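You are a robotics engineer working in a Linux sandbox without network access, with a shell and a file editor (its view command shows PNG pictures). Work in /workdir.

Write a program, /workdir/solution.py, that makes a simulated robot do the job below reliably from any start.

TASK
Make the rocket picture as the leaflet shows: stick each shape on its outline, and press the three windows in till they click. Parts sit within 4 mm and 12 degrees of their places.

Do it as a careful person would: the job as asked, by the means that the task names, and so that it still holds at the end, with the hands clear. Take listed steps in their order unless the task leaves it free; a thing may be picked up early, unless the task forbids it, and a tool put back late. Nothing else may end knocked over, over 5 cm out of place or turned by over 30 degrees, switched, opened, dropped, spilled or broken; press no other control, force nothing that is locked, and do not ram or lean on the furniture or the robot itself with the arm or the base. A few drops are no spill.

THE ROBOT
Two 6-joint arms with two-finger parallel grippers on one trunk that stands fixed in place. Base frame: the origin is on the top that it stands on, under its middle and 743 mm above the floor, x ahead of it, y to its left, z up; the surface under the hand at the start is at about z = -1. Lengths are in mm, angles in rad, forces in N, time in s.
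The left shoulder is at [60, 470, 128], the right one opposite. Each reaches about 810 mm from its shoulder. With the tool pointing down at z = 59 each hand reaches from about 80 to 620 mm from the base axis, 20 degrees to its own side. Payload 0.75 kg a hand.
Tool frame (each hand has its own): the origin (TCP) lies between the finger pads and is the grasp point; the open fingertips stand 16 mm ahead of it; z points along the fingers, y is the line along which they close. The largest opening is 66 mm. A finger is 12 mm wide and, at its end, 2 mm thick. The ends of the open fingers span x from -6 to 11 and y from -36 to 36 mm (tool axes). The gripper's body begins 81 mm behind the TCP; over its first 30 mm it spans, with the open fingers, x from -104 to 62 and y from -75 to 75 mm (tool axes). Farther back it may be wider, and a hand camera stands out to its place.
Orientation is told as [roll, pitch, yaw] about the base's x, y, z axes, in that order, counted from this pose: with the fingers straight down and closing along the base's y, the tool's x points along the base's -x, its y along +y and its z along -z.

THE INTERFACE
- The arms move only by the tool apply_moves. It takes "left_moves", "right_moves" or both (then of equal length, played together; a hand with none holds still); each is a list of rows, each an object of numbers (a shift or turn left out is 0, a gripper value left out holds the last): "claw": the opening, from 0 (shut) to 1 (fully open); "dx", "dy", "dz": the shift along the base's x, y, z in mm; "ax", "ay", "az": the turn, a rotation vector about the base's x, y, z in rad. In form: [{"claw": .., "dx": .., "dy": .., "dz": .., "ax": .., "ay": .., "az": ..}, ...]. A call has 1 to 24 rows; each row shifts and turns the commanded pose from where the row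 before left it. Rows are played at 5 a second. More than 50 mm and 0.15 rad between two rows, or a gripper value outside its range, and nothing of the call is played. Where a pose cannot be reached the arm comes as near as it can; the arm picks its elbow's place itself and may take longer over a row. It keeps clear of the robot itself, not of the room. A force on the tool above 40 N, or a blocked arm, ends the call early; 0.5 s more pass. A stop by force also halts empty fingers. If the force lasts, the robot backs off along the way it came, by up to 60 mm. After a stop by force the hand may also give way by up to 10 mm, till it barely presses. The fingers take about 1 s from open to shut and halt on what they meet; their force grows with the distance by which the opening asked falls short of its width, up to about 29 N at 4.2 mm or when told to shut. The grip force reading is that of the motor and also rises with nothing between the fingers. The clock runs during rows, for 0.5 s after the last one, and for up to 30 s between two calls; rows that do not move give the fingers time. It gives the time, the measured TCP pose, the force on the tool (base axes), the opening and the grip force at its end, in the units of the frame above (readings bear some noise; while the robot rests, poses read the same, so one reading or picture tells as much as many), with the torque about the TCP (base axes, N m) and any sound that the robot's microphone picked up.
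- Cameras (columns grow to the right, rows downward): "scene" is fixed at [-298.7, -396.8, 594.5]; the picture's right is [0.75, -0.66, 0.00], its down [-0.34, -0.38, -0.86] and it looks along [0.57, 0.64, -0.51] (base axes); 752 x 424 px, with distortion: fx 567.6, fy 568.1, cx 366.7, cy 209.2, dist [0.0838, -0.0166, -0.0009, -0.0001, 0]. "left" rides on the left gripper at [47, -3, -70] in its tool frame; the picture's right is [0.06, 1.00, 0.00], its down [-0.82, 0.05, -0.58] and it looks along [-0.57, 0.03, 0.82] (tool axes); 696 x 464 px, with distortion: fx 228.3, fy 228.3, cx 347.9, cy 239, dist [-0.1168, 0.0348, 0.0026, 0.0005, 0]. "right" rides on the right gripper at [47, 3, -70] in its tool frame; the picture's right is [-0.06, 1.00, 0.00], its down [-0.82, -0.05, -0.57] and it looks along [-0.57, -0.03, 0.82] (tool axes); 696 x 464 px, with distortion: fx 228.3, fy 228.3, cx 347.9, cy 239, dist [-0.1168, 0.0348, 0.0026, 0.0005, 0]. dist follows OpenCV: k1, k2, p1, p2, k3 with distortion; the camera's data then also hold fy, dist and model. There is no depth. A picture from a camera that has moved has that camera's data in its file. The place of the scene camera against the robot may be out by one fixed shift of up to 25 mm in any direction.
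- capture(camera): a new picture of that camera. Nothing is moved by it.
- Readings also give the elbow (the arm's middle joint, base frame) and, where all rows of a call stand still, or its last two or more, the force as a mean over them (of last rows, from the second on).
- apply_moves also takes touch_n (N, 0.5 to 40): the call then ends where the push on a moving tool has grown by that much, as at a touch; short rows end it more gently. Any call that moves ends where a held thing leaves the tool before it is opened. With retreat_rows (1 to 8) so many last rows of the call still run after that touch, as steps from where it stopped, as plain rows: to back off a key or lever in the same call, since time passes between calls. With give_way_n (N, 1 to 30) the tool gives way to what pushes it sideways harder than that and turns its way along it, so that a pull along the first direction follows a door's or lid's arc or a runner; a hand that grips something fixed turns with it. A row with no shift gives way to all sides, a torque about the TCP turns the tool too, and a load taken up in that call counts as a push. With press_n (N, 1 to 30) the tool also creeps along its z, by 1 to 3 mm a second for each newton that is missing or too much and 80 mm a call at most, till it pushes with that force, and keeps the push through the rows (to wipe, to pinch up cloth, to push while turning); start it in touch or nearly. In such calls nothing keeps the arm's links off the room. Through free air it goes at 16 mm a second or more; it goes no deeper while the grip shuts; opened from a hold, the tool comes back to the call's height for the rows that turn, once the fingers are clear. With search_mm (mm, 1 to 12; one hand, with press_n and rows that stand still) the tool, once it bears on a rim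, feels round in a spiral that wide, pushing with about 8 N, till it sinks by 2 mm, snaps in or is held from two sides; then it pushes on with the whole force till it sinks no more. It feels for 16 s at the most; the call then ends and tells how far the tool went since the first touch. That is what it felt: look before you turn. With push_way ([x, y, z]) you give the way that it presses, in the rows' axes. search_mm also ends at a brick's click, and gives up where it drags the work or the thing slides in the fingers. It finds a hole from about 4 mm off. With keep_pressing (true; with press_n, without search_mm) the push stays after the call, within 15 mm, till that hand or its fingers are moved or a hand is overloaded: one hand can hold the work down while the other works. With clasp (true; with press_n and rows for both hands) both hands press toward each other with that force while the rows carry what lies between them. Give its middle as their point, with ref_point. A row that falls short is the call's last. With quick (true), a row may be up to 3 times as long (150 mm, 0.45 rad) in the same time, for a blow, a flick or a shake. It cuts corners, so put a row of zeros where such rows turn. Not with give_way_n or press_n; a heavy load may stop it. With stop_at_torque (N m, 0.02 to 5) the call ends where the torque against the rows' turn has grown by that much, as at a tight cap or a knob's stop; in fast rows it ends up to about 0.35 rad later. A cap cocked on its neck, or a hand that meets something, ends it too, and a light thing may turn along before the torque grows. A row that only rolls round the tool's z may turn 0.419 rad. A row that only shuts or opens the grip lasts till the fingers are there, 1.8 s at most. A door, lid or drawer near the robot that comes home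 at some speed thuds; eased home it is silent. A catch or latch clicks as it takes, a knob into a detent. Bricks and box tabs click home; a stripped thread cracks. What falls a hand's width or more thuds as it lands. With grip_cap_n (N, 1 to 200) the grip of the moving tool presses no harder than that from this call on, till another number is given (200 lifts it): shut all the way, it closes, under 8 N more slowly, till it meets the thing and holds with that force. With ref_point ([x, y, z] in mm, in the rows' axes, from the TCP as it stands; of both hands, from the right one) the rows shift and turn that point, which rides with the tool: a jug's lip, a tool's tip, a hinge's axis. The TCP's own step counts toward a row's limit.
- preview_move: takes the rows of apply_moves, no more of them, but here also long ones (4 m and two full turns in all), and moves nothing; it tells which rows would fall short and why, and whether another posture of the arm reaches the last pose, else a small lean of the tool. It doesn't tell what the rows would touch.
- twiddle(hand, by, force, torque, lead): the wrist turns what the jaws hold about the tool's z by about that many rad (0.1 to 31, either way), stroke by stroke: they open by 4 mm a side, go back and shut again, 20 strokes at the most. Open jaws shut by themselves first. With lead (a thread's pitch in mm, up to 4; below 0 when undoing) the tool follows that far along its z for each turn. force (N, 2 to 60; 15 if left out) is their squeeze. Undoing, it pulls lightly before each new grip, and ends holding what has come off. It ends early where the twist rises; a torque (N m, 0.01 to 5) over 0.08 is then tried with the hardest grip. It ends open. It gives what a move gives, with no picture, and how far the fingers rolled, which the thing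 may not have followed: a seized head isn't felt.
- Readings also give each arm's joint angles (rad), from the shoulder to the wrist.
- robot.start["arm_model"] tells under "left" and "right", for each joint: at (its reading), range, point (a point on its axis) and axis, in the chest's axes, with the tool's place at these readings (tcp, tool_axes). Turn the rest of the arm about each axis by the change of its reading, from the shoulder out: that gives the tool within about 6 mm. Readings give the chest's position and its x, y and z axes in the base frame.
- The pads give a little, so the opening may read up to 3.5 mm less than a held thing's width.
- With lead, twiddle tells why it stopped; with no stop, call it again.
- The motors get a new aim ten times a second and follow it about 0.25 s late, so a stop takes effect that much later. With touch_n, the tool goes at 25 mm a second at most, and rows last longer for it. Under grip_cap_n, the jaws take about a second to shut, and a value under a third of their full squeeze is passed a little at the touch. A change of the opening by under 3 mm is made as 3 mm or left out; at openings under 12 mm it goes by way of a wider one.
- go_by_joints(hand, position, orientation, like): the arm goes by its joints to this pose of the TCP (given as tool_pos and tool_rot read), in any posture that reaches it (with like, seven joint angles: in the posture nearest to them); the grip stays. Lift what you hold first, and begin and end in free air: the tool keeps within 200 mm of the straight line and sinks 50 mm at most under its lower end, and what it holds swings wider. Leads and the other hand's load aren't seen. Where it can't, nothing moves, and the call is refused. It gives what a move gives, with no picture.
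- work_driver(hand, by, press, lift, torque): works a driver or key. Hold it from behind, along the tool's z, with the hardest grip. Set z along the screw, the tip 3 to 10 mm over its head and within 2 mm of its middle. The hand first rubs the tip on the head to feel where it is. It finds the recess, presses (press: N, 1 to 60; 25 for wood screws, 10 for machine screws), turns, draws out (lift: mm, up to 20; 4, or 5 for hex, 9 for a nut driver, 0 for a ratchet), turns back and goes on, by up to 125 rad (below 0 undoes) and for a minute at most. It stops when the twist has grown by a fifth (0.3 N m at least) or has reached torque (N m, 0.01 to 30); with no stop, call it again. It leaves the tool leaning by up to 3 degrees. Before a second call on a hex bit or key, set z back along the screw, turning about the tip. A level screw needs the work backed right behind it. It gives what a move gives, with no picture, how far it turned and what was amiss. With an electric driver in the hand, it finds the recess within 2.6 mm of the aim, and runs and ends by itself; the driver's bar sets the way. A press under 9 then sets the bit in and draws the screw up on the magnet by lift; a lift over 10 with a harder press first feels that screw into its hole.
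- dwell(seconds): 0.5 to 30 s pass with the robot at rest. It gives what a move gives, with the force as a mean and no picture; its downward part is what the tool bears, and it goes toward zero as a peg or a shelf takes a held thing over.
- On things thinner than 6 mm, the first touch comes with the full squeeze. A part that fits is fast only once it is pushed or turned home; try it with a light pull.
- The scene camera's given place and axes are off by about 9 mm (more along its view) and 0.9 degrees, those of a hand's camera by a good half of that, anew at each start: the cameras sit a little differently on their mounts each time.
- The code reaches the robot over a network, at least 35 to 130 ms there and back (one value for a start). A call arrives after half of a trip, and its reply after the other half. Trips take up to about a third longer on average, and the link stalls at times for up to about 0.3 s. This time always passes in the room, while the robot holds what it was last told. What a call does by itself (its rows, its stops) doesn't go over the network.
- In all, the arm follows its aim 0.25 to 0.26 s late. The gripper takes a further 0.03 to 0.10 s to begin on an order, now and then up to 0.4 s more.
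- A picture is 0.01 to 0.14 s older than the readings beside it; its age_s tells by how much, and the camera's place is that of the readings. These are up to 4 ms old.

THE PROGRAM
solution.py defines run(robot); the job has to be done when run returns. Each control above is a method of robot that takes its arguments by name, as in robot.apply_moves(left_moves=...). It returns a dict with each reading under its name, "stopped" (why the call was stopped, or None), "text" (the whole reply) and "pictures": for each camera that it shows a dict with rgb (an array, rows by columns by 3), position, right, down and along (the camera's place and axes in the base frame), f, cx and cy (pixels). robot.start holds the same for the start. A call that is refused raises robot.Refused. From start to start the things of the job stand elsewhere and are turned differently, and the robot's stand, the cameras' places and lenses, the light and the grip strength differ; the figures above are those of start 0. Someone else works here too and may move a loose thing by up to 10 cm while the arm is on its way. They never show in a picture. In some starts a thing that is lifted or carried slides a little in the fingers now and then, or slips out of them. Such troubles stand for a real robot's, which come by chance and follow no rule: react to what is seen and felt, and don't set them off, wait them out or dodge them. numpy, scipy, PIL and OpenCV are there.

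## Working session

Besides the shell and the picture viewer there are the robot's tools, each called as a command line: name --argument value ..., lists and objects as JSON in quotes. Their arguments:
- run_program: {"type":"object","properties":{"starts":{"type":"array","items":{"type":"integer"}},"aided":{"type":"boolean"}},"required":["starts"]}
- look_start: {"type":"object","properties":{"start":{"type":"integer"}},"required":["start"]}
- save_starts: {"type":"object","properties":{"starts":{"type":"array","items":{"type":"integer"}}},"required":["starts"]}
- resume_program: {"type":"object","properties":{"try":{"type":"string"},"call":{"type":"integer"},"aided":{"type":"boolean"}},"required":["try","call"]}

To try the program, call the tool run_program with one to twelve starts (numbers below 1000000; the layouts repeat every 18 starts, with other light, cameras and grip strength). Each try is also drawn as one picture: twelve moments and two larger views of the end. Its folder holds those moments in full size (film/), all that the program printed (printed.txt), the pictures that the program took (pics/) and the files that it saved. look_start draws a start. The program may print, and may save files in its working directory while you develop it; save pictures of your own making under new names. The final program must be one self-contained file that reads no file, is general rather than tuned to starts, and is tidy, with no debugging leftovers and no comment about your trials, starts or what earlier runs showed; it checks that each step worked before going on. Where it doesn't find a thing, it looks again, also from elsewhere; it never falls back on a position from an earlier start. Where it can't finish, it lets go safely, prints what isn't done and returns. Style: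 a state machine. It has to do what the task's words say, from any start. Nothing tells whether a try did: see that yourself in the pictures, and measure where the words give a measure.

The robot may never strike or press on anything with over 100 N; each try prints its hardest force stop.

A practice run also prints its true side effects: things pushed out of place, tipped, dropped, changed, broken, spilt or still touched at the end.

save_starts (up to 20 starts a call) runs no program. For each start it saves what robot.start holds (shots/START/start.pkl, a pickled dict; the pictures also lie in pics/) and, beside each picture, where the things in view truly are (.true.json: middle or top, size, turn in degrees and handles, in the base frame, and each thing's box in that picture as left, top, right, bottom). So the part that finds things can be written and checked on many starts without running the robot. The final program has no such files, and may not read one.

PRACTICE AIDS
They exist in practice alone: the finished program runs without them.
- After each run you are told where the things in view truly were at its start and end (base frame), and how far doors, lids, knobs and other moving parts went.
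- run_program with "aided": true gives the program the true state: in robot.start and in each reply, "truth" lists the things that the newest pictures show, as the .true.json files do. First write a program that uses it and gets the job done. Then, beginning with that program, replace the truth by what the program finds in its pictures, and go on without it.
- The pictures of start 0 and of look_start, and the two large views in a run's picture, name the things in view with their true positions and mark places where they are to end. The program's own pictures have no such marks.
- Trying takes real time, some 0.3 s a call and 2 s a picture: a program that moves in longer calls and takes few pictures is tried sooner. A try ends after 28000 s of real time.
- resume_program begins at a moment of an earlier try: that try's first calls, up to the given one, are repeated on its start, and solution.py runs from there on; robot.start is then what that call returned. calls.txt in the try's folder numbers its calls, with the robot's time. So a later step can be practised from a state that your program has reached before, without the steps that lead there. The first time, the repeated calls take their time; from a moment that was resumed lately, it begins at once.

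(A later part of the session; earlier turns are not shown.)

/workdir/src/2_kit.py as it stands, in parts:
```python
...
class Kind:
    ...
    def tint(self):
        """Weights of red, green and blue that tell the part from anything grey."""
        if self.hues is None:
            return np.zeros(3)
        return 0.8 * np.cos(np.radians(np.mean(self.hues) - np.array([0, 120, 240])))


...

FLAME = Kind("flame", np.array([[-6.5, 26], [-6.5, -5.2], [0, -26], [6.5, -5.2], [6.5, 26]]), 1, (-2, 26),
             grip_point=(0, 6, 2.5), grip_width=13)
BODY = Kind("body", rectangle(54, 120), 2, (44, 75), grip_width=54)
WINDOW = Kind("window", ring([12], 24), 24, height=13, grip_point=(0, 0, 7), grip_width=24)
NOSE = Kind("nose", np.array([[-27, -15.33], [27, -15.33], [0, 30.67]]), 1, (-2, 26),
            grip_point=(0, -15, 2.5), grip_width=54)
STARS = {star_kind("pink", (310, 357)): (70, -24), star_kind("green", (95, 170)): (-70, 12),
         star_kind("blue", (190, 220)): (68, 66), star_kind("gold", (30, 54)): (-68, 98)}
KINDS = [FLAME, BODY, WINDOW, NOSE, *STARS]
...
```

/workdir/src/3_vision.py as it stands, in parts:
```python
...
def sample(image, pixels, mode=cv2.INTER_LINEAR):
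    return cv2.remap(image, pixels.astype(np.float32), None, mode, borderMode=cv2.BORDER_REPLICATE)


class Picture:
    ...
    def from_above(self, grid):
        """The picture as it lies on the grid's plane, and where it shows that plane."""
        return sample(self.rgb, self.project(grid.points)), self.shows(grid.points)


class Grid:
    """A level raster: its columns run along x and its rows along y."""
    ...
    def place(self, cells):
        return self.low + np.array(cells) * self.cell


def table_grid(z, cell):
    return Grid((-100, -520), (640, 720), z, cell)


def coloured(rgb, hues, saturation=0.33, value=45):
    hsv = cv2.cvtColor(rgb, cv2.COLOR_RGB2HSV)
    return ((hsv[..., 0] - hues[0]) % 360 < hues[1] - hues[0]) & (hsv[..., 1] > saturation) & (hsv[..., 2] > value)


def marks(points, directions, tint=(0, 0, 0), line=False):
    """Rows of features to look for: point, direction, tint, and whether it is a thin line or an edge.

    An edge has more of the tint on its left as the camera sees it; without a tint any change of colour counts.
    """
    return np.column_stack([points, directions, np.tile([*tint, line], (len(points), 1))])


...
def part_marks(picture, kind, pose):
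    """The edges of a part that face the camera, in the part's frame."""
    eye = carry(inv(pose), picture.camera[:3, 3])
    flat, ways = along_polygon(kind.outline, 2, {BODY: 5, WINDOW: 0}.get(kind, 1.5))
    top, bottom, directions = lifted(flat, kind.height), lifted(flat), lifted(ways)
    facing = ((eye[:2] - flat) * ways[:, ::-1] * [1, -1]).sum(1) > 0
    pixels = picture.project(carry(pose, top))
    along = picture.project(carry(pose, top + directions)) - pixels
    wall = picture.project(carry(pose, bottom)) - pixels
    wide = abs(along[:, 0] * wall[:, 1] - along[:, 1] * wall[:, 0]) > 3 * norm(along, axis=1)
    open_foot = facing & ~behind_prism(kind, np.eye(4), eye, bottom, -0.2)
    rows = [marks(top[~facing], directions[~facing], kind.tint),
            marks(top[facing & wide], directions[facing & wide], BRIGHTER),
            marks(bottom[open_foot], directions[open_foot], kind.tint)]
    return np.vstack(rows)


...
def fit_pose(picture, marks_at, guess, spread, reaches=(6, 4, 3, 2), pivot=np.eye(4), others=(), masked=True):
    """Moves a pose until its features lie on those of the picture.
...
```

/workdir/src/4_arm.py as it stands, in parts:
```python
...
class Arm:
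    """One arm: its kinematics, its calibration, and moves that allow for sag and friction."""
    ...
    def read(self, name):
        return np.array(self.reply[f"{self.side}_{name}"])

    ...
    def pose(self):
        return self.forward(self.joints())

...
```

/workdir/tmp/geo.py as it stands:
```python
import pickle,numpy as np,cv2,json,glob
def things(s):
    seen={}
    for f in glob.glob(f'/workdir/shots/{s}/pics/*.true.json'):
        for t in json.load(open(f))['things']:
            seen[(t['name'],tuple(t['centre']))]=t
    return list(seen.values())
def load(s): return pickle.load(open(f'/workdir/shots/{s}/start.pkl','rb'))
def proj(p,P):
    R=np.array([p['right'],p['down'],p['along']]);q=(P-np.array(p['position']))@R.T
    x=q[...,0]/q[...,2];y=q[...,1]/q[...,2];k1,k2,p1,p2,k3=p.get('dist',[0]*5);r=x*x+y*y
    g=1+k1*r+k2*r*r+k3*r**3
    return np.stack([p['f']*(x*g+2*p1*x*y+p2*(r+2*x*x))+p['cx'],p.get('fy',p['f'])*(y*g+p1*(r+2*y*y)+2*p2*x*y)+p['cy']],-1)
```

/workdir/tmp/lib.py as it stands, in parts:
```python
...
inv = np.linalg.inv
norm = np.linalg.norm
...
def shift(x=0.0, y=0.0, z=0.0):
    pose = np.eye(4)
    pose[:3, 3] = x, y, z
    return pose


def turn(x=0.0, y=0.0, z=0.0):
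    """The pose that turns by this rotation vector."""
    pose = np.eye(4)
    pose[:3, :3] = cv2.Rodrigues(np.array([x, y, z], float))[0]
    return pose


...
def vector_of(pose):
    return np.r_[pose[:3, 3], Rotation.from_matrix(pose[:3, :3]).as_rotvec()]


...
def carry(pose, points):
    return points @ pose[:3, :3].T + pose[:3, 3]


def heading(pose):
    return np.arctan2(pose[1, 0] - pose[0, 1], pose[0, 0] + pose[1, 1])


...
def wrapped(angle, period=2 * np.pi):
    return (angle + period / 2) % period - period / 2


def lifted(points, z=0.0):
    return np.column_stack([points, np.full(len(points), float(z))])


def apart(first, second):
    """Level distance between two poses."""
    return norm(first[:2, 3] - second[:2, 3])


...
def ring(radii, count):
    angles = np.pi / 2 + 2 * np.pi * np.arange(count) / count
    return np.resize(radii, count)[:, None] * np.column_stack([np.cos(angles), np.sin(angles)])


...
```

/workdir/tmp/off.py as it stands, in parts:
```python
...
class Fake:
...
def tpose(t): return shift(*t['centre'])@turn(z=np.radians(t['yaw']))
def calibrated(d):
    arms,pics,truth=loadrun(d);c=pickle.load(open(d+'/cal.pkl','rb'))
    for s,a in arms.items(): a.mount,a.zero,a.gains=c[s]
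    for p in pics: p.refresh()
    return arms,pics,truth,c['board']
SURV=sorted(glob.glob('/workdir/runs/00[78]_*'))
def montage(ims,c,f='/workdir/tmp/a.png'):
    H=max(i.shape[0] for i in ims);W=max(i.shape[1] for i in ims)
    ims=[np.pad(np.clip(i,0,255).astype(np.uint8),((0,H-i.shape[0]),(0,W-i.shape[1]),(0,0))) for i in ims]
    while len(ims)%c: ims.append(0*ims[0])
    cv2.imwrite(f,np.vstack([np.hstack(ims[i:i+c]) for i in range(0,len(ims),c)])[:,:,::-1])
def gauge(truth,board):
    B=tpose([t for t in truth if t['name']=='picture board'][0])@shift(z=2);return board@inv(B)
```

View /workdir/tmp/a.png

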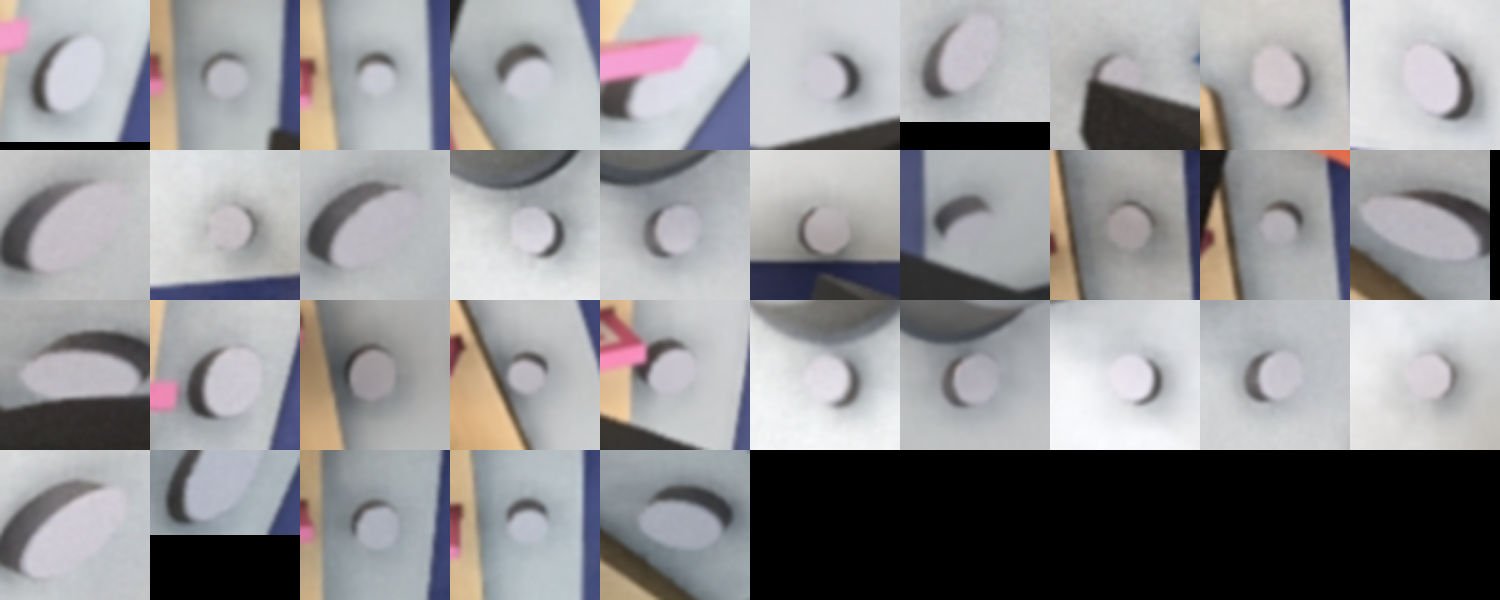

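```bash
cd /workdir/tmp && cat > d2.py <<'E'
from off import *
ims=[]
for d in SURV:
    arms,pics,truth,board=calibrated(d);G=gauge(truth,board)
    g=table_grid(board[2,3]-4,3)
    V=[p.from_above(g) for p in pics]
    n=sum(s.astype(int) for r,s in V)
    blue=sum((coloured(r,(222,250),.2)&s).astype(int) for r,s in V)>.5*n
    wood=sum((coloured(r,(27,42),.22)&s).astype(int) for r,s in V)>.5*n
    A=np.array([np.where(s[...,None],r,np.nan) for r,s in V]);im=np.nan_to_num(np.nanmedian(A,0)).astype(np.float32)
    blue=cv2.morphologyEx(blue.astype(np.uint8),cv2.MORPH_OPEN,np.ones((5,5)))
    (cx,cy),(w,h),a=cv2.minAreaRect(g.points[blue>0][:,:2].astype(np.float32))
    if w<h: w,h,a=h,w,a+90
    a=(a+180)%180-180
    M=shift(cx,cy,board[2,3]-4)@turn(z=np.radians(a))
    o=f'{d[-2:]} mat {cx:.0f} {cy:.0f} {w:.0f}x{h:.0f} {a:.1f} board {vector_of(inv(M)@board)[[0,1,5]]*[1,1,57.3]}'
    for t in truth:
        if t['name'] in('leaflet','letter stand') or 'tray' in t['name']: o+=f" | {t['name']} {(vector_of(inv(M)@G@tpose(t))[[0,1,5]]*[1,1,57.3]).round()} {t['size']}"
    print(o)
    for c in cv2.findContours(wood.astype(np.uint8),0,1)[0]: cv2.polylines(im,[c],True,(255,0,0))
    ims.append(im.transpose(1,0,2)[::-1,::-1])
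montage(ims[:12],4)
print({t['name'] for t in truth})
E
timeout 300 python3 d2.py 2>&1 | grep -v -i warn
```

```text
  A=np.array([np.where(s[...,None],r,np.nan) for r,s in V]);im=np.nan_to_num(np.nanmedian(A,0)).astype(np.float32)
18 mat 365 185 627x307 -93.7 board [-0.33 -4.3  -0.09] | letter stand [740. -11.  -0.] [294.0, 138.0, 78.0]
19 mat 362 4 626x308 -95.9 board [-0.08 -4.55 -0.1 ] | leaflet [ 17. 267.   2.] [420.0, 193.0, 265.0]
20 mat 340 11 628x307 -96.1 board [-7.07 -1.34  1.44] | leaflet [-23. 265.   0.] [420.0, 193.0, 265.0]
21 mat 251 140 625x307 -78.6 board [-0.41 -4.67 -0.12] | leaflet [-34. 275.  -0.] [420.0, 193.0, 265.0]
24 mat 353 99 627x307 -96.1 board [-0.11 -4.22 -0.06] | leaflet [ -0. 264.   1.] [420.0, 193.0, 265.0]
25 mat 338 64 628x308 -82.9 board [-0.04 -4.71 -0.05] | leaflet [  0. 273.   1.] [420.0, 193.0, 265.0]
26 mat 306 127 627x308 -85.7 board [ 0.14 -4.33 -0.06] | leaflet [  0. 268.   3.] [420.0, 193.0, 265.0]
28 mat 328 37 626x305 -90.7 board [ -66.96 -107.29  177.57] | leaflet [ 24. 272.  -0.] [420.0, 193.0, 265.0]
32 mat 316 69 627x307 -93.2 board [ 4.1  10.61 -1.55] | leaflet [ 34. 262.   0.] [420.0, 193.0, 265.0]
33 mat 321 79 629x307 -79.3 board [ 37.38 -10.5    3.38] | leaflet [ 21. 275.   0.] [420.0, 193.0, 265.0]
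34 mat 299 66 627x307 -77.2 board [ 0.25 -4.37 -0.06] | leaflet [ -2. 276.  -0.] [420.0, 193.0, 265.0]
35 mat 344 75 626x307 -84.9 board [ 0.47 -4.22 -0.02] | leaflet [ -3. 267.  -0.] [420.0, 193.0, 265.0]
36 mat 364 184 628x307 -93.8 board [-1.19 -4.67 -0.  ] | letter stand [739. -10.  -0.] [294.0, 138.0, 78.0] | leaflet [ -4. 262.   2.] [420.0, 193.0, 265.0]
{'leaflet', 'window disc', 'rocket body', 'star shape', 'picture board', 'nose cone', 'letter tile', 'flame shape', 'letter stand'}
```

View /workdir/tmp/a.png

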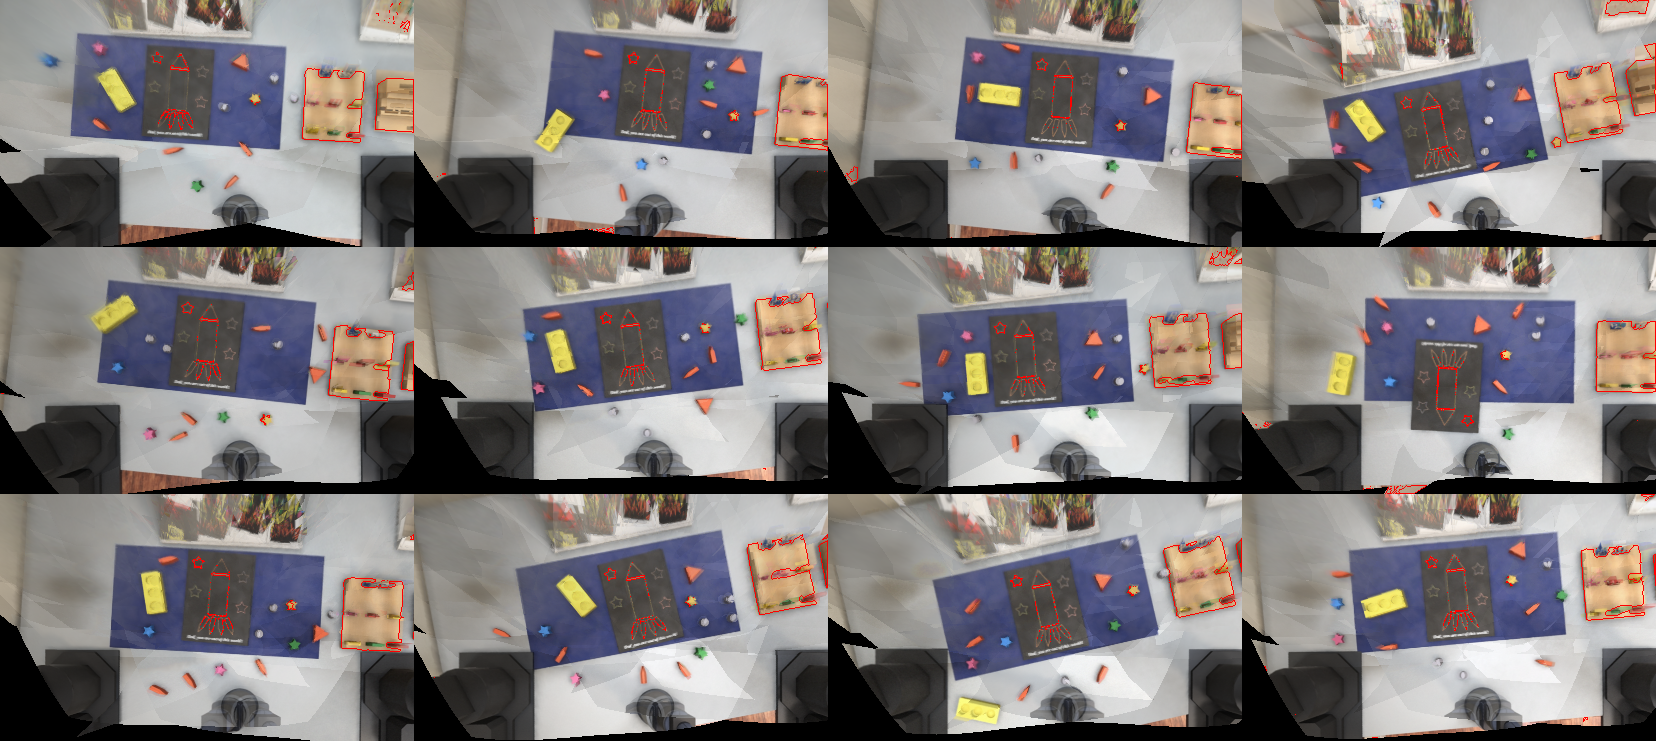

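```bash
cd /workdir && python3 - <<'E'
import re
s=open('src/2_kit.py').read()
s=s.replace('''        """Weights of red, green and blue that tell the part from anything grey."""
        if self.hues is None:
            return np.zeros(3)
''','''        """Weights of red, green and blue that tell the part from what it lies on."""
        if self.hues is None:
            return np.array([1.3, -1.6, 1.3])
''')
s=s.replace('(-2, 26)','(-5, 25)').replace('(44, 75)','(47, 75)').replace('(30, 54)','(33, 56)').replace('(190, 220)','(190, 221)')
open('src/2_kit.py','w').write(s)
s=open('src/3_vision.py').read()
s=s.replace("marks(bottom[open_foot], directions[open_foot], kind.tint)]","marks(bottom[open_foot], directions[open_foot], kind.tint * (kind is not WINDOW))]")
s=s.replace('''def table_grid(z, cell):''','''def grid_round(place, half, z, cell):
    return Grid(np.array(place[:2]) - half, np.array(place[:2]) + half + cell / 2, z, cell)


def table_grid(z, cell):''')
s=s.rstrip('\n')+'''


def silhouette(kind, angle, eye, grid):
    """The cells of the grid that a part in its middle covers, its walls included. The grid lies on its top."""
    top = carry(turn(z=angle), lifted(kind.outline))[:, :2] + grid.points[..., :2].mean((0, 1))
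    to_foot = (eye[:2] - top) * kind.height / (eye[2] - grid.points[0, 0, 2] + kind.height)
    mask = np.zeros(grid.points.shape[:2], np.uint8)
    for share in np.linspace(0, 1, 5):
        corners = (top + share * to_foot - grid.low) / grid.cell
        cv2.fillPoly(mask, [np.round(16 * corners).astype(np.int32)], 1, shift=4)
    return mask


def match_shape(picture, kind, place, z):
    """The pose near a place at which the part's silhouette best covers its colour, and how well (1 at most)."""
    cell, matches = kind.radius / 20, []
    window, wide = (grid_round(place, cells * cell, z + kind.height, cell) for cells in (40, 52))
    rgb, shown = picture.from_above(wide)
    votes = np.where(coloured(rgb, kind.hues, 0.28), 1, -1).astype(np.float32) * shown
    for angle in np.radians(np.arange(0, 120 if kind is NOSE else 360 / kind.symmetry, 8)):
        inside = silhouette(kind, angle, picture.camera[:3, 3], window)
        border = cv2.dilate(inside, np.ones((9, 9))) - inside
        pattern = (inside / inside.sum() - border / border.sum()).astype(np.float32) / 2
        _, score, _, corner = cv2.minMaxLoc(cv2.matchTemplate(votes, pattern, cv2.TM_CCORR))
        matches.append((score, angle, *wide.place(np.array(corner) + 40)))
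    score, angle, x, y = max(matches)
    return shift(x, y, z) @ turn(z=angle), score


def shape_guesses(picture, kind, grid, plan, z):
    """Rough poses for the patches of the part's colour that have its size and shape."""
    rgb, shown = plan
    _, _, stats, middles = cv2.connectedComponentsWithStats((coloured(rgb, kind.hues) & shown).astype(np.uint8))
    sizes = stats[1:, cv2.CC_STAT_AREA] * grid.cell ** 2 / cv2.contourArea(kind.outline.astype(np.float32))
    matches = [match_shape(picture, kind, grid.place(middle), z)
               for middle in middles[1:][(sizes > 0.5) & (sizes < 3)]]
    return [(pose, score) for pose, score in matches if score > 0.55]


def disc_guesses(grid, plan, z):
    """Rough poses for the grey patches that are brighter than their surroundings all round a window's rim."""
    rgb, shown = plan
    level = cv2.GaussianBlur(rgb @ WINDOW.tint.astype(np.float32), (0, 0), 1)
    cells = np.stack(np.meshgrid(np.arange(level.shape[1]), np.arange(level.shape[0])), -1).astype(np.float32)
    score, top = np.zeros_like(level), []
    for way in ring([1 / grid.cell], 16).astype(np.float32):
        top.append(sample(level, cells + 9 * way))
        score += np.clip((top[-1] - sample(level, cells + 14.5 * way)) / 14, -1, 1) / 16
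    score -= 2 * np.std(top + [level] * 4, 0) / (level.clip(0) + 1)
    score *= shown & (rgb.min(2) > 0.85 * rgb.max(2)) & (level > 90)
    peaks = (score > 0.6) & (score == cv2.dilate(score, np.ones((11, 11))))
    return [(shift(*grid.points[row, column, :2], z), score[row, column]) for row, column in np.argwhere(peaks)]


def fit_part(picture, kind, guess, spread, reaches=(6, 4, 3, 2), **options):
    spread = np.array(spread) * [1, 1, 1, 1, 1, 1e-3 if kind is WINDOW else 1]
    return fit_pose(picture, lambda pose: part_marks(picture, kind, pose), guess, spread, reaches, **options)


def find_parts(picture, grid, z, kinds=KINDS):
    """The parts that lie at about this height on the grid, each as its kind, its fit and a score."""
    plan, found = picture.from_above(grid), []
    eye = picture.camera[:3, 3]
    plan[1][norm(grid.points[..., :2] - eye[:2], axis=2) > 1.5 * (eye[2] - z)] = False
    for kind in kinds:
        guesses = disc_guesses(grid, plan, z) if kind is WINDOW else shape_guesses(picture, kind, grid, plan, z)
        for guess, score in guesses:
            reach = max(2, round(800 / norm(guess[:3, 3] - eye)))
            twins = {NOSE: 3, FLAME: 2}.get(kind, 1)
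            fits = [fit_part(picture, kind, guess @ turn(z=2 * np.pi * k / twins), [5, 5, 2, 0.02, 0.02, 0.2],
                             (reach, max(2, reach // 2), 2, 2)) for k in range(twins)]
            fit = max(fits, key=lambda each: each.share - each.misfit)
            if fit.share > 0.6:
                found.append((kind, fit, score * fit.share))
    return found

'''
open('src/3_vision.py','w').write(s)
E
cd tmp && cat > d3.py <<'E'
from off import *
NM={'flame':'flame shape','body':'rocket body','window':'window disc','nose':'nose cone'}
def work(d):
    t0=time.time();arms,pics,truth,board=calibrated(d);G=gauge(truth,board);z=board[2,3]-4.8;R=[]
    g=table_grid(z+13,2)
    for i,p in enumerate(pics):
        for k,f,s in find_parts(p,g,z):
            T=[t for t in truth if t['name']==NM.get(k.name,'star shape')];c=f.pose@shift(y=7.67*(k is NOSE))
            t=min(T,key=lambda t:apart(G@tpose(t),c));P=G@tpose(t)
            R.append((d[-2:],i,k.name,truth.index(t),apart(P,c),np.degrees(wrapped(heading(P)-heading(c)+(np.pi/2 if k.symmetry==5 else 0),2*np.pi/k.symmetry)),s,f.share,f.count,f.pose[:3,3]))
    return R,time.time()-t0,sum(t['name'] in list(NM.values())+['star shape'] for t in truth)
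from multiprocessing import Pool
cv2.setNumThreads(1)
for R,t,n in Pool(2).map(work,SURV):
    ok=[r for r in R if r[4]<16];ids=sorted({r[3] for r in ok})
    print(R[0][0],round(t),n,len(ids),' '.join(f"{[r for r in ok if r[3]==i][0][2][:2]}{sum(r[3]==i for r in ok)}:{max(r[6] for r in ok if r[3]==i):.1f}" for i in ids))
    print('   false',[(r[1],r[2][:2],round(float(r[6]),2),r[9][:2].round().tolist()) for r in R if r[4]>=16])
    print('   yaw',[(r[1],r[2][:2],round(r[5])) for r in ok if abs(r[5])>12 and r[2]!='nose'], 'nose',[round(r[5]) for r in ok if r[2]=='nose'])
E
OMP_NUM_THREADS=1 timeout 550 python3 d3.py
```

```text
18 7 13 13 bo5:1.0 no7:0.9 fl4:0.9 fl4:0.9 fl7:0.9 fl2:0.8 go6:0.9 bl2:0.9 gr3:0.8 pi6:0.9 wi8:0.9 wi5:0.9 wi7:0.9
   false [(0, 'fl', 0.41, [608.0, 333.0]), (0, 'no', 0.59, [616.0, 328.0]), (1, 'fl', 0.4, [623.0, 350.0]), (1, 'wi', 0.47, [532.0, 216.0]), (1, 'wi', 0.49, [534.0, 231.0]), (1, 'wi', 0.53, [567.0, 338.0]), (1, 'no', 0.5, [634.0, 348.0]), (2, 'wi', 0.45, [542.0, 188.0]), (2, 'wi', 0.53, [547.0, 265.0]), (3, 'wi', 0.41, [541.0, 109.0]), (3, 'wi', 0.4, [536.0, 240.0]), (8, 'wi', 0.44, [525.0, -442.0]), (8, 'wi', 0.41, [638.0, -404.0]), (10, 'wi', 0.4, [522.0, 21.0]), (13, 'fl', 0.51, [325.0, -267.0]), (13, 'wi', 0.43, [626.0, -510.0]), (13, 'wi', 0.4, [512.0, -486.0])]
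   yaw [] nose [120, 0, -1, 0, 0, -121, 0]
19 8 13 13 bo2:1.0 no3:0.8 fl7:0.8 fl2:0.8 fl5:0.9 fl9:0.8 go6:0.8 bl3:0.6 gr9:0.9 pi10:0.9 wi4:0.8 wi2:0.6 wi9:1.0
   false [(2, 'wi', 0.45, [549.0, 53.0]), (3, 'no', 0.49, [638.0, 131.0]), (5, 'wi', 0.42, [543.0, -22.0]), (5, 'wi', 0.44, [547.0, 53.0]), (7, 'wi', 0.43, [523.0, -233.0]), (7, 'wi', 0.48, [542.0, 58.0]), (7, 'no', 0.91, [438.0, -243.0]), (8, 'fl', 0.4, [429.0, -239.0]), (8, 'fl', 0.42, [567.0, -187.0]), (8, 'wi', 0.41, [534.0, -232.0]), (9, 'fl', 0.45, [428.0, -246.0]), (9, 'fl', 0.4, [578.0, -180.0]), (9, 'wi', 0.47, [492.0, -206.0]), (9, 'wi', 0.43, [520.0, -193.0]), (9, 'wi', 0.46, [523.0, -160.0]), (10, 'wi', 0.43, [546.0, -20.0]), (10, 'wi', 0.52, [569.0, 128.0]), (10, 'no', 0.67, [438.0, -245.0]), (12, 'wi', 0.37, [545.0, -20.0]), (12, 'wi', 0.51, [550.0, 57.0])]
   yaw [] nose [-120, 0, 0]
20 7 13 13 bo8:0.9 no6:0.9 fl8:0.9 fl6:0.9 fl3:0.8 fl2:0.9 go6:0.9 bl2:0.8 gr3:0.8 pi4:0.9 wi9:0.9 wi1:0.9 wi3:0.5
   false [(1, 'fl', 0.37, [349.0, -234.0]), (1, 'wi', 0.49, [532.0, 99.0]), (1, 'wi', 0.5, [558.0, 165.0]), (1, 'no', 0.48, [621.0, 150.0]), (2, 'wi', 0.42, [523.0, 25.0]), (3, 'no', 0.46, [626.0, 191.0]), (5, 'wi', 0.5, [532.0, 104.0]), (8, 'wi', 0.45, [506.0, -185.0]), (12, 'wi', 0.38, [506.0, -189.0])]
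   yaw [] nose [120, 0, 0, 0, -119, 120]
21 8 13 13 bo4:0.9 no5:0.9 fl3:0.9 fl3:0.9 fl3:0.9 fl3:0.9 go2:0.9 bl1:0.8 gr4:0.8 pi4:0.9 wi5:0.9 wi7:0.9 wi7:0.9
   false [(1, 'fl', 0.55, [460.0, 383.0]), (3, 'wi', 0.39, [474.0, 13.0]), (7, 'wi', 0.41, [568.0, -468.0]), (9, 'no', 0.8, [353.0, -121.0]), (12, 'wi', 0.42, [450.0, 40.0]), (12, 'wi', 0.42, [443.0, 78.0]), (13, 'fl', 0.58, [252.0, -384.0]), (13, 'no', 0.81, [354.0, -116.0])]
   yaw [] nose [-120, -120, 0, -1, -121]
24 7 13 13 bo3:0.9 no2:0.9 fl3:0.9 fl2:0.9 fl9:0.8 fl7:0.9 go3:0.8 bl5:0.8 gr2:0.6 pi2:0.9 wi10:0.9 wi8:0.9 wi8:0.9
   false [(1, 'wi', 0.41, [535.0, 90.0]), (1, 'wi', 0.39, [526.0, 135.0]), (1, 'wi', 0.47, [540.0, 167.0]), (1, 'no', 0.49, [626.0, 229.0]), (2, 'wi', 0.47, [540.0, 168.0]), (3, 'wi', 0.43, [598.0, 132.0]), (3, 'no', 0.46, [623.0, 261.0]), (5, 'wi', 0.37, [524.0, 120.0]), (5, 'wi', 0.37, [599.0, 131.0]), (5, 'wi', 0.49, [541.0, 169.0]), (5, 'wi', 0.44, [566.0, 240.0]), (8, 'wi', 0.38, [505.0, -119.0]), (10, 'wi', 0.43, [537.0, 170.0])]
   yaw [(13, 'fl', 178)] nose [-120, 121]
25 8 13 13 bo7:0.9 no3:0.9 fl4:0.9 fl3:0.9 fl8:0.9 fl6:0.9 go8:0.8 bl4:0.9 gr3:0.7 pi1:0.9 wi3:0.6 wi8:0.9 wi2:0.7
   false [(0, 'fl', 0.45, [569.0, 227.0]), (0, 'wi', 0.44, [545.0, -22.0]), (0, 'wi', 0.42, [524.0, 65.0]), (1, 'wi', 0.42, [526.0, 97.0]), (1, 'wi', 0.53, [521.0, 242.0]), (1, 'no', 0.59, [581.0, 244.0]), (2, 'fl', 0.39, [159.0, -142.0]), (2, 'wi', 0.51, [516.0, 172.0]), (2, 'wi', 0.37, [472.0, 209.0]), (3, 'fl', 0.45, [579.0, 267.0]), (5, 'wi', 0.43, [528.0, 99.0]), (5, 'wi', 0.54, [516.0, 176.0]), (7, 'wi', 0.48, [607.0, -480.0]), (8, 'wi', 0.5, [559.0, -111.0]), (8, 'wi', 0.41, [533.0, -62.0]), (9, 'wi', 0.43, [538.0, -83.0]), (9, 'wi', 0.4, [536.0, -68.0]), (9, 'wi', 0.36, [499.0, -14.0]), (10, 'wi',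 0.39, [559.0, -116.0]), (12, 'wi', 0.52, [530.0, -41.0]), (12, 'wi', 0.52, [508.0, 124.0])]
   yaw [(12, 'fl', 179)] nose [-120, 120, -120]
26 8 13 13 bo6:1.0 no8:0.9 fl5:0.9 fl2:0.9 fl3:0.9 fl6:0.9 go5:0.9 bl4:0.9 gr3:0.7 pi6:0.9 wi5:0.9 wi9:0.9 wi1:0.7
   false [(0, 'fl', 0.45, [362.0, -64.0]), (1, 'wi', 0.42, [491.0, 147.0]), (1, 'no', 0.61, [543.0, 304.0]), (2, 'wi', 0.4, [489.0, 7.0]), (2, 'wi', 0.57, [480.0, 226.0]), (2, 'no', 0.45, [562.0, 316.0]), (5, 'wi', 0.37, [474.0, 188.0]), (5, 'wi', 0.43, [489.0, 301.0]), (6, 'fl', 0.45, [550.0, 258.0]), (9, 'fl', 0.45, [350.0, -71.0]), (9, 'wi', 0.38, [495.0, -27.0]), (12, 'fl', 0.4, [552.0, -16.0]), (12, 'wi', 0.42, [495.0, -40.0]), (12, 'wi', 0.42, [493.0, -10.0]), (12, 'wi', 0.39, [491.0, 6.0]), (13, 'fl', 0.53, [243.0, -393.0])]
   yaw [] nose [0, -120, 121, -120, 120, -119, -119, 0]
28 7 13 13 bo4:1.0 no8:0.9 fl5:0.9 fl3:0.8 fl7:0.8 fl4:0.8 go7:0.8 bl7:0.8 gr2:0.7 pi6:0.9 wi7:0.9 wi5:0.9 wi10:0.9
   false [(0, 'wi', 0.37, [509.0, 214.0]), (1, 'wi', 0.64, [516.0, 100.0]), (1, 'wi', 0.54, [534.0, 167.0]), (1, 'no', 0.5, [597.0, 151.0]), (2, 'wi', 0.4, [477.0, 95.0]), (3, 'wi', 0.53, [519.0, 102.0]), (8, 'fl', 0.43, [388.0, 3.0]), (8, 'wi', 0.41, [515.0, -188.0]), (10, 'fl', 0.45, [390.0, -1.0]), (10, 'wi', 0.58, [519.0, 102.0]), (13, 'fl', 0.49, [311.0, -438.0])]
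   yaw [] nose [120, -120, -121, -120, -1, 119, 0, -1]
32 8 13 13 bo8:0.9 no2:0.9 fl2:0.8 fl8:0.9 fl3:0.9 fl3:0.9 go9:0.8 bl4:0.9 gr4:0.9 pi2:0.8 wi6:0.8 wi6:0.9 wi9:1.0
   false [(1, 'wi', 0.41, [544.0, 58.0]), (1, 'wi', 0.5, [517.0, 180.0]), (1, 'no', 0.55, [574.0, 165.0]), (2, 'wi', 0.49, [498.0, 113.0]), (3, 'wi', 0.45, [562.0, 73.0]), (5, 'wi', 0.48, [498.0, 115.0]), (9, 'wi', 0.44, [488.0, -175.0]), (12, 'wi', 0.39, [489.0, -178.0])]
   yaw [] nose [-120, -120]
33 7 13 13 bo8:1.0 no5:0.9 fl2:0.9 fl2:0.6 fl3:0.8 fl2:0.9 go8:0.8 bl5:0.9 gr3:0.8 pi1:0.8 wi6:0.9 wi7:0.9 wi8:0.9
   false [(0, 'fl', 0.49, [546.0, 235.0]), (1, 'fl', 0.47, [390.0, -105.0]), (1, 'wi', 0.39, [492.0, 134.0]), (1, 'wi', 0.48, [498.0, 253.0]), (1, 'no', 0.58, [556.0, 254.0]), (2, 'wi', 0.42, [510.0, 107.0]), (2, 'wi', 0.43, [494.0, 132.0]), (2, 'wi', 0.47, [563.0, 146.0]), (2, 'wi', 0.48, [497.0, 182.0]), (7, 'fl', 0.59, [322.0, -473.0]), (7, 'wi', 0.41, [531.0, 27.0]), (7, 'no', 0.89, [398.0, -110.0]), (9, 'wi', 0.38, [535.0, -80.0]), (9, 'wi', 0.49, [532.0, -62.0]), (10, 'wi', 0.41, [558.0, -105.0]), (10, 'wi', 0.43, [513.0, 110.0]), (10, 'wi', 0.45, [497.0, 183.0]), (12, 'wi', 0.45, [492.0, 130.0]), (13, 'no', 0.7, [399.0, -107.0])]
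   yaw [] nose [120, -120, 0, 0, -1]
34 8 13 13 bo1:0.7 no8:0.9 fl6:0.9 fl7:0.9 fl3:0.9 fl3:0.9 go9:0.9 bl6:0.8 gr6:0.9 pi1:0.7 wi6:0.9 wi4:0.9 wi2:0.8
   false [(0, 'fl', 0.5, [542.0, -67.0]), (0, 'fl', 0.41, [500.0, 261.0]), (1, 'fl', 0.41, [510.0, 277.0]), (1, 'no', 0.6, [520.0, 270.0]), (2, 'wi', 0.6, [468.0, 198.0]), (5, 'wi', 0.48, [468.0, 200.0]), (7, 'wi', 0.49, [622.0, -464.0]), (8, 'fl', 0.42, [372.0, -111.0]), (9, 'wi', 0.4, [509.0, -47.0]), (9, 'wi', 0.43, [503.0, -20.0])]
   yaw [] nose [120, -120, 0, -120, -120, -120, -120, -120]
35 7 13 13 bo7:0.9 no7:0.9 fl2:0.9 fl3:0.8 fl6:0.9 fl2:0.9 go8:0.8 bl4:0.9 gr7:0.8 pi1:0.8 wi2:0.7 wi3:0.9 wi6:0.9
   false [(0, 'fl', 0.39, [456.0, -108.0]), (1, 'wi', 0.41, [527.0, 102.0]), (1, 'wi', 0.46, [518.0, 178.0]), (1, 'wi', 0.5, [527.0, 248.0]), (1, 'no', 0.53, [590.0, 245.0]), (2, 'wi', 0.43, [585.0, 140.0]), (5, 'wi', 0.4, [582.0, 150.0]), (5, 'wi', 0.42, [518.0, 182.0]), (7, 'fl', 0.55, [374.0, -402.0]), (7, 'fl', 0.41, [471.0, -119.0]), (8, 'fl', 0.55, [296.0, -473.0]), (8, 'wi', 0.47, [545.0, -107.0]), (9, 'fl', 0.45, [460.0, -100.0]), (9, 'wi', 0.45, [543.0, -108.0]), (9, 'wi', 0.39, [560.0, -106.0]), (9, 'wi', 0.38, [526.0, -84.0]), (9, 'wi', 0.4, [524.0, -68.0]), (12, 'fl', 0.41, [459.0, -105.0]), (12, 'wi', 0.39, [557.0, -111.0])]
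   yaw [] nose [-119, 1, -120, -120, -1, 121, -119]
36 7 13 13 bo6:0.9 no8:0.9 fl3:0.9 fl4:0.9 fl1:0.7 fl2:0.8 go5:0.8 bl1:0.7 gr2:0.7 pi5:0.8 wi4:0.9 wi5:0.9 wi7:0.9
   false [(0, 'wi', 0.37, [601.0, 203.0]), (0, 'no', 0.58, [615.0, 326.0]), (1, 'wi', 0.39, [556.0, 156.0]), (1, 'wi', 0.46, [545.0, 186.0]), (1, 'wi', 0.4, [547.0, 264.0]), (1, 'wi', 0.41, [526.0, 301.0]), (1, 'wi', 0.45, [565.0, 335.0]), (1, 'no', 0.39, [599.0, 116.0]), (1, 'no', 0.51, [634.0, 346.0]), (2, 'wi', 0.54, [547.0, 265.0]), (3, 'no', 0.47, [615.0, 368.0]), (5, 'wi', 0.46, [565.0, 339.0]), (8, 'wi', 0.51, [524.0, -432.0]), (9, 'fl', 0.4, [456.0, -12.0]), (10, 'wi', 0.39, [532.0, 223.0]), (12, 'wi', 0.41, [521.0, 58.0])]
   yaw [] nose [120, 0, 0, 0, -121, 118, 0, 0]
```

```bash
cd /workdir/tmp && cat > d4.py <<'E'
from off import *
import geo
ims=[]
for s in range(18):
    st=geo.load(s);print(s,np.round(st['pictures']['scene']['position']),end=' ')
st=geo.load(0);a=Arm(Fake(st),'left');print(a.upper,a.fore,a.hand,st['arm_model']['left']['range'])
def draw(im,pr):
    for c,r in [((0,0,0),50),((0,0,55),50)]+[((-.36*(z-50),0,z),30) for z in (100,200,300)]+[((60,470*k,z),70) for z in (10,90) for k in(1,-1)]:
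        q=pr(lifted(ring([r],24))+c)
        if abs(q).max()<2000: cv2.polylines(im,[q.astype(np.int32)],True,(255,0,0))
    return im
for s in (0,1,3,5,8,12):
    p=geo.load(s)['pictures']['scene'];ims.append(draw(np.array(p['rgb']).copy(),lambda P:geo.proj(p,P)))
montage(ims,2)
E
timeout 100 python3 d4.py
```

```text
0 [-299. -397.  594.] 1 [-201.  516.  579.] 2 [-156. -433.  834.] 3 [-354.  370.  817.] 4 [ -239. -1095.  1214.] 5 [-164. -845.  863.] 6 [-329. -441.  604.] 7 [-60. -67. 925.] 8 [ 184. -687.  368.] 9 [ 111.  267. 1049.] 10 [-310. -569.  304.] 11 [-165.  415.  797.] 12 [-146. -549.  668.] 13 [-263. -508.  716.] 14 [-165. -503.  753.] 15 [ 100.   33. 1002.] 16 [-334.  317.  790.] 17 [ -645. -1017.   985.] 305.9087935970459 299.9560301110814 199.73877940950777 [[-3.05433, 3.05433], [-1.81514, 1.22173], [0.0, 0.0], [0.03491, 3.10669], [-3.05433, 3.05433], [-1.8326, 2.19911], [-3.05433, 3.05433]]
```

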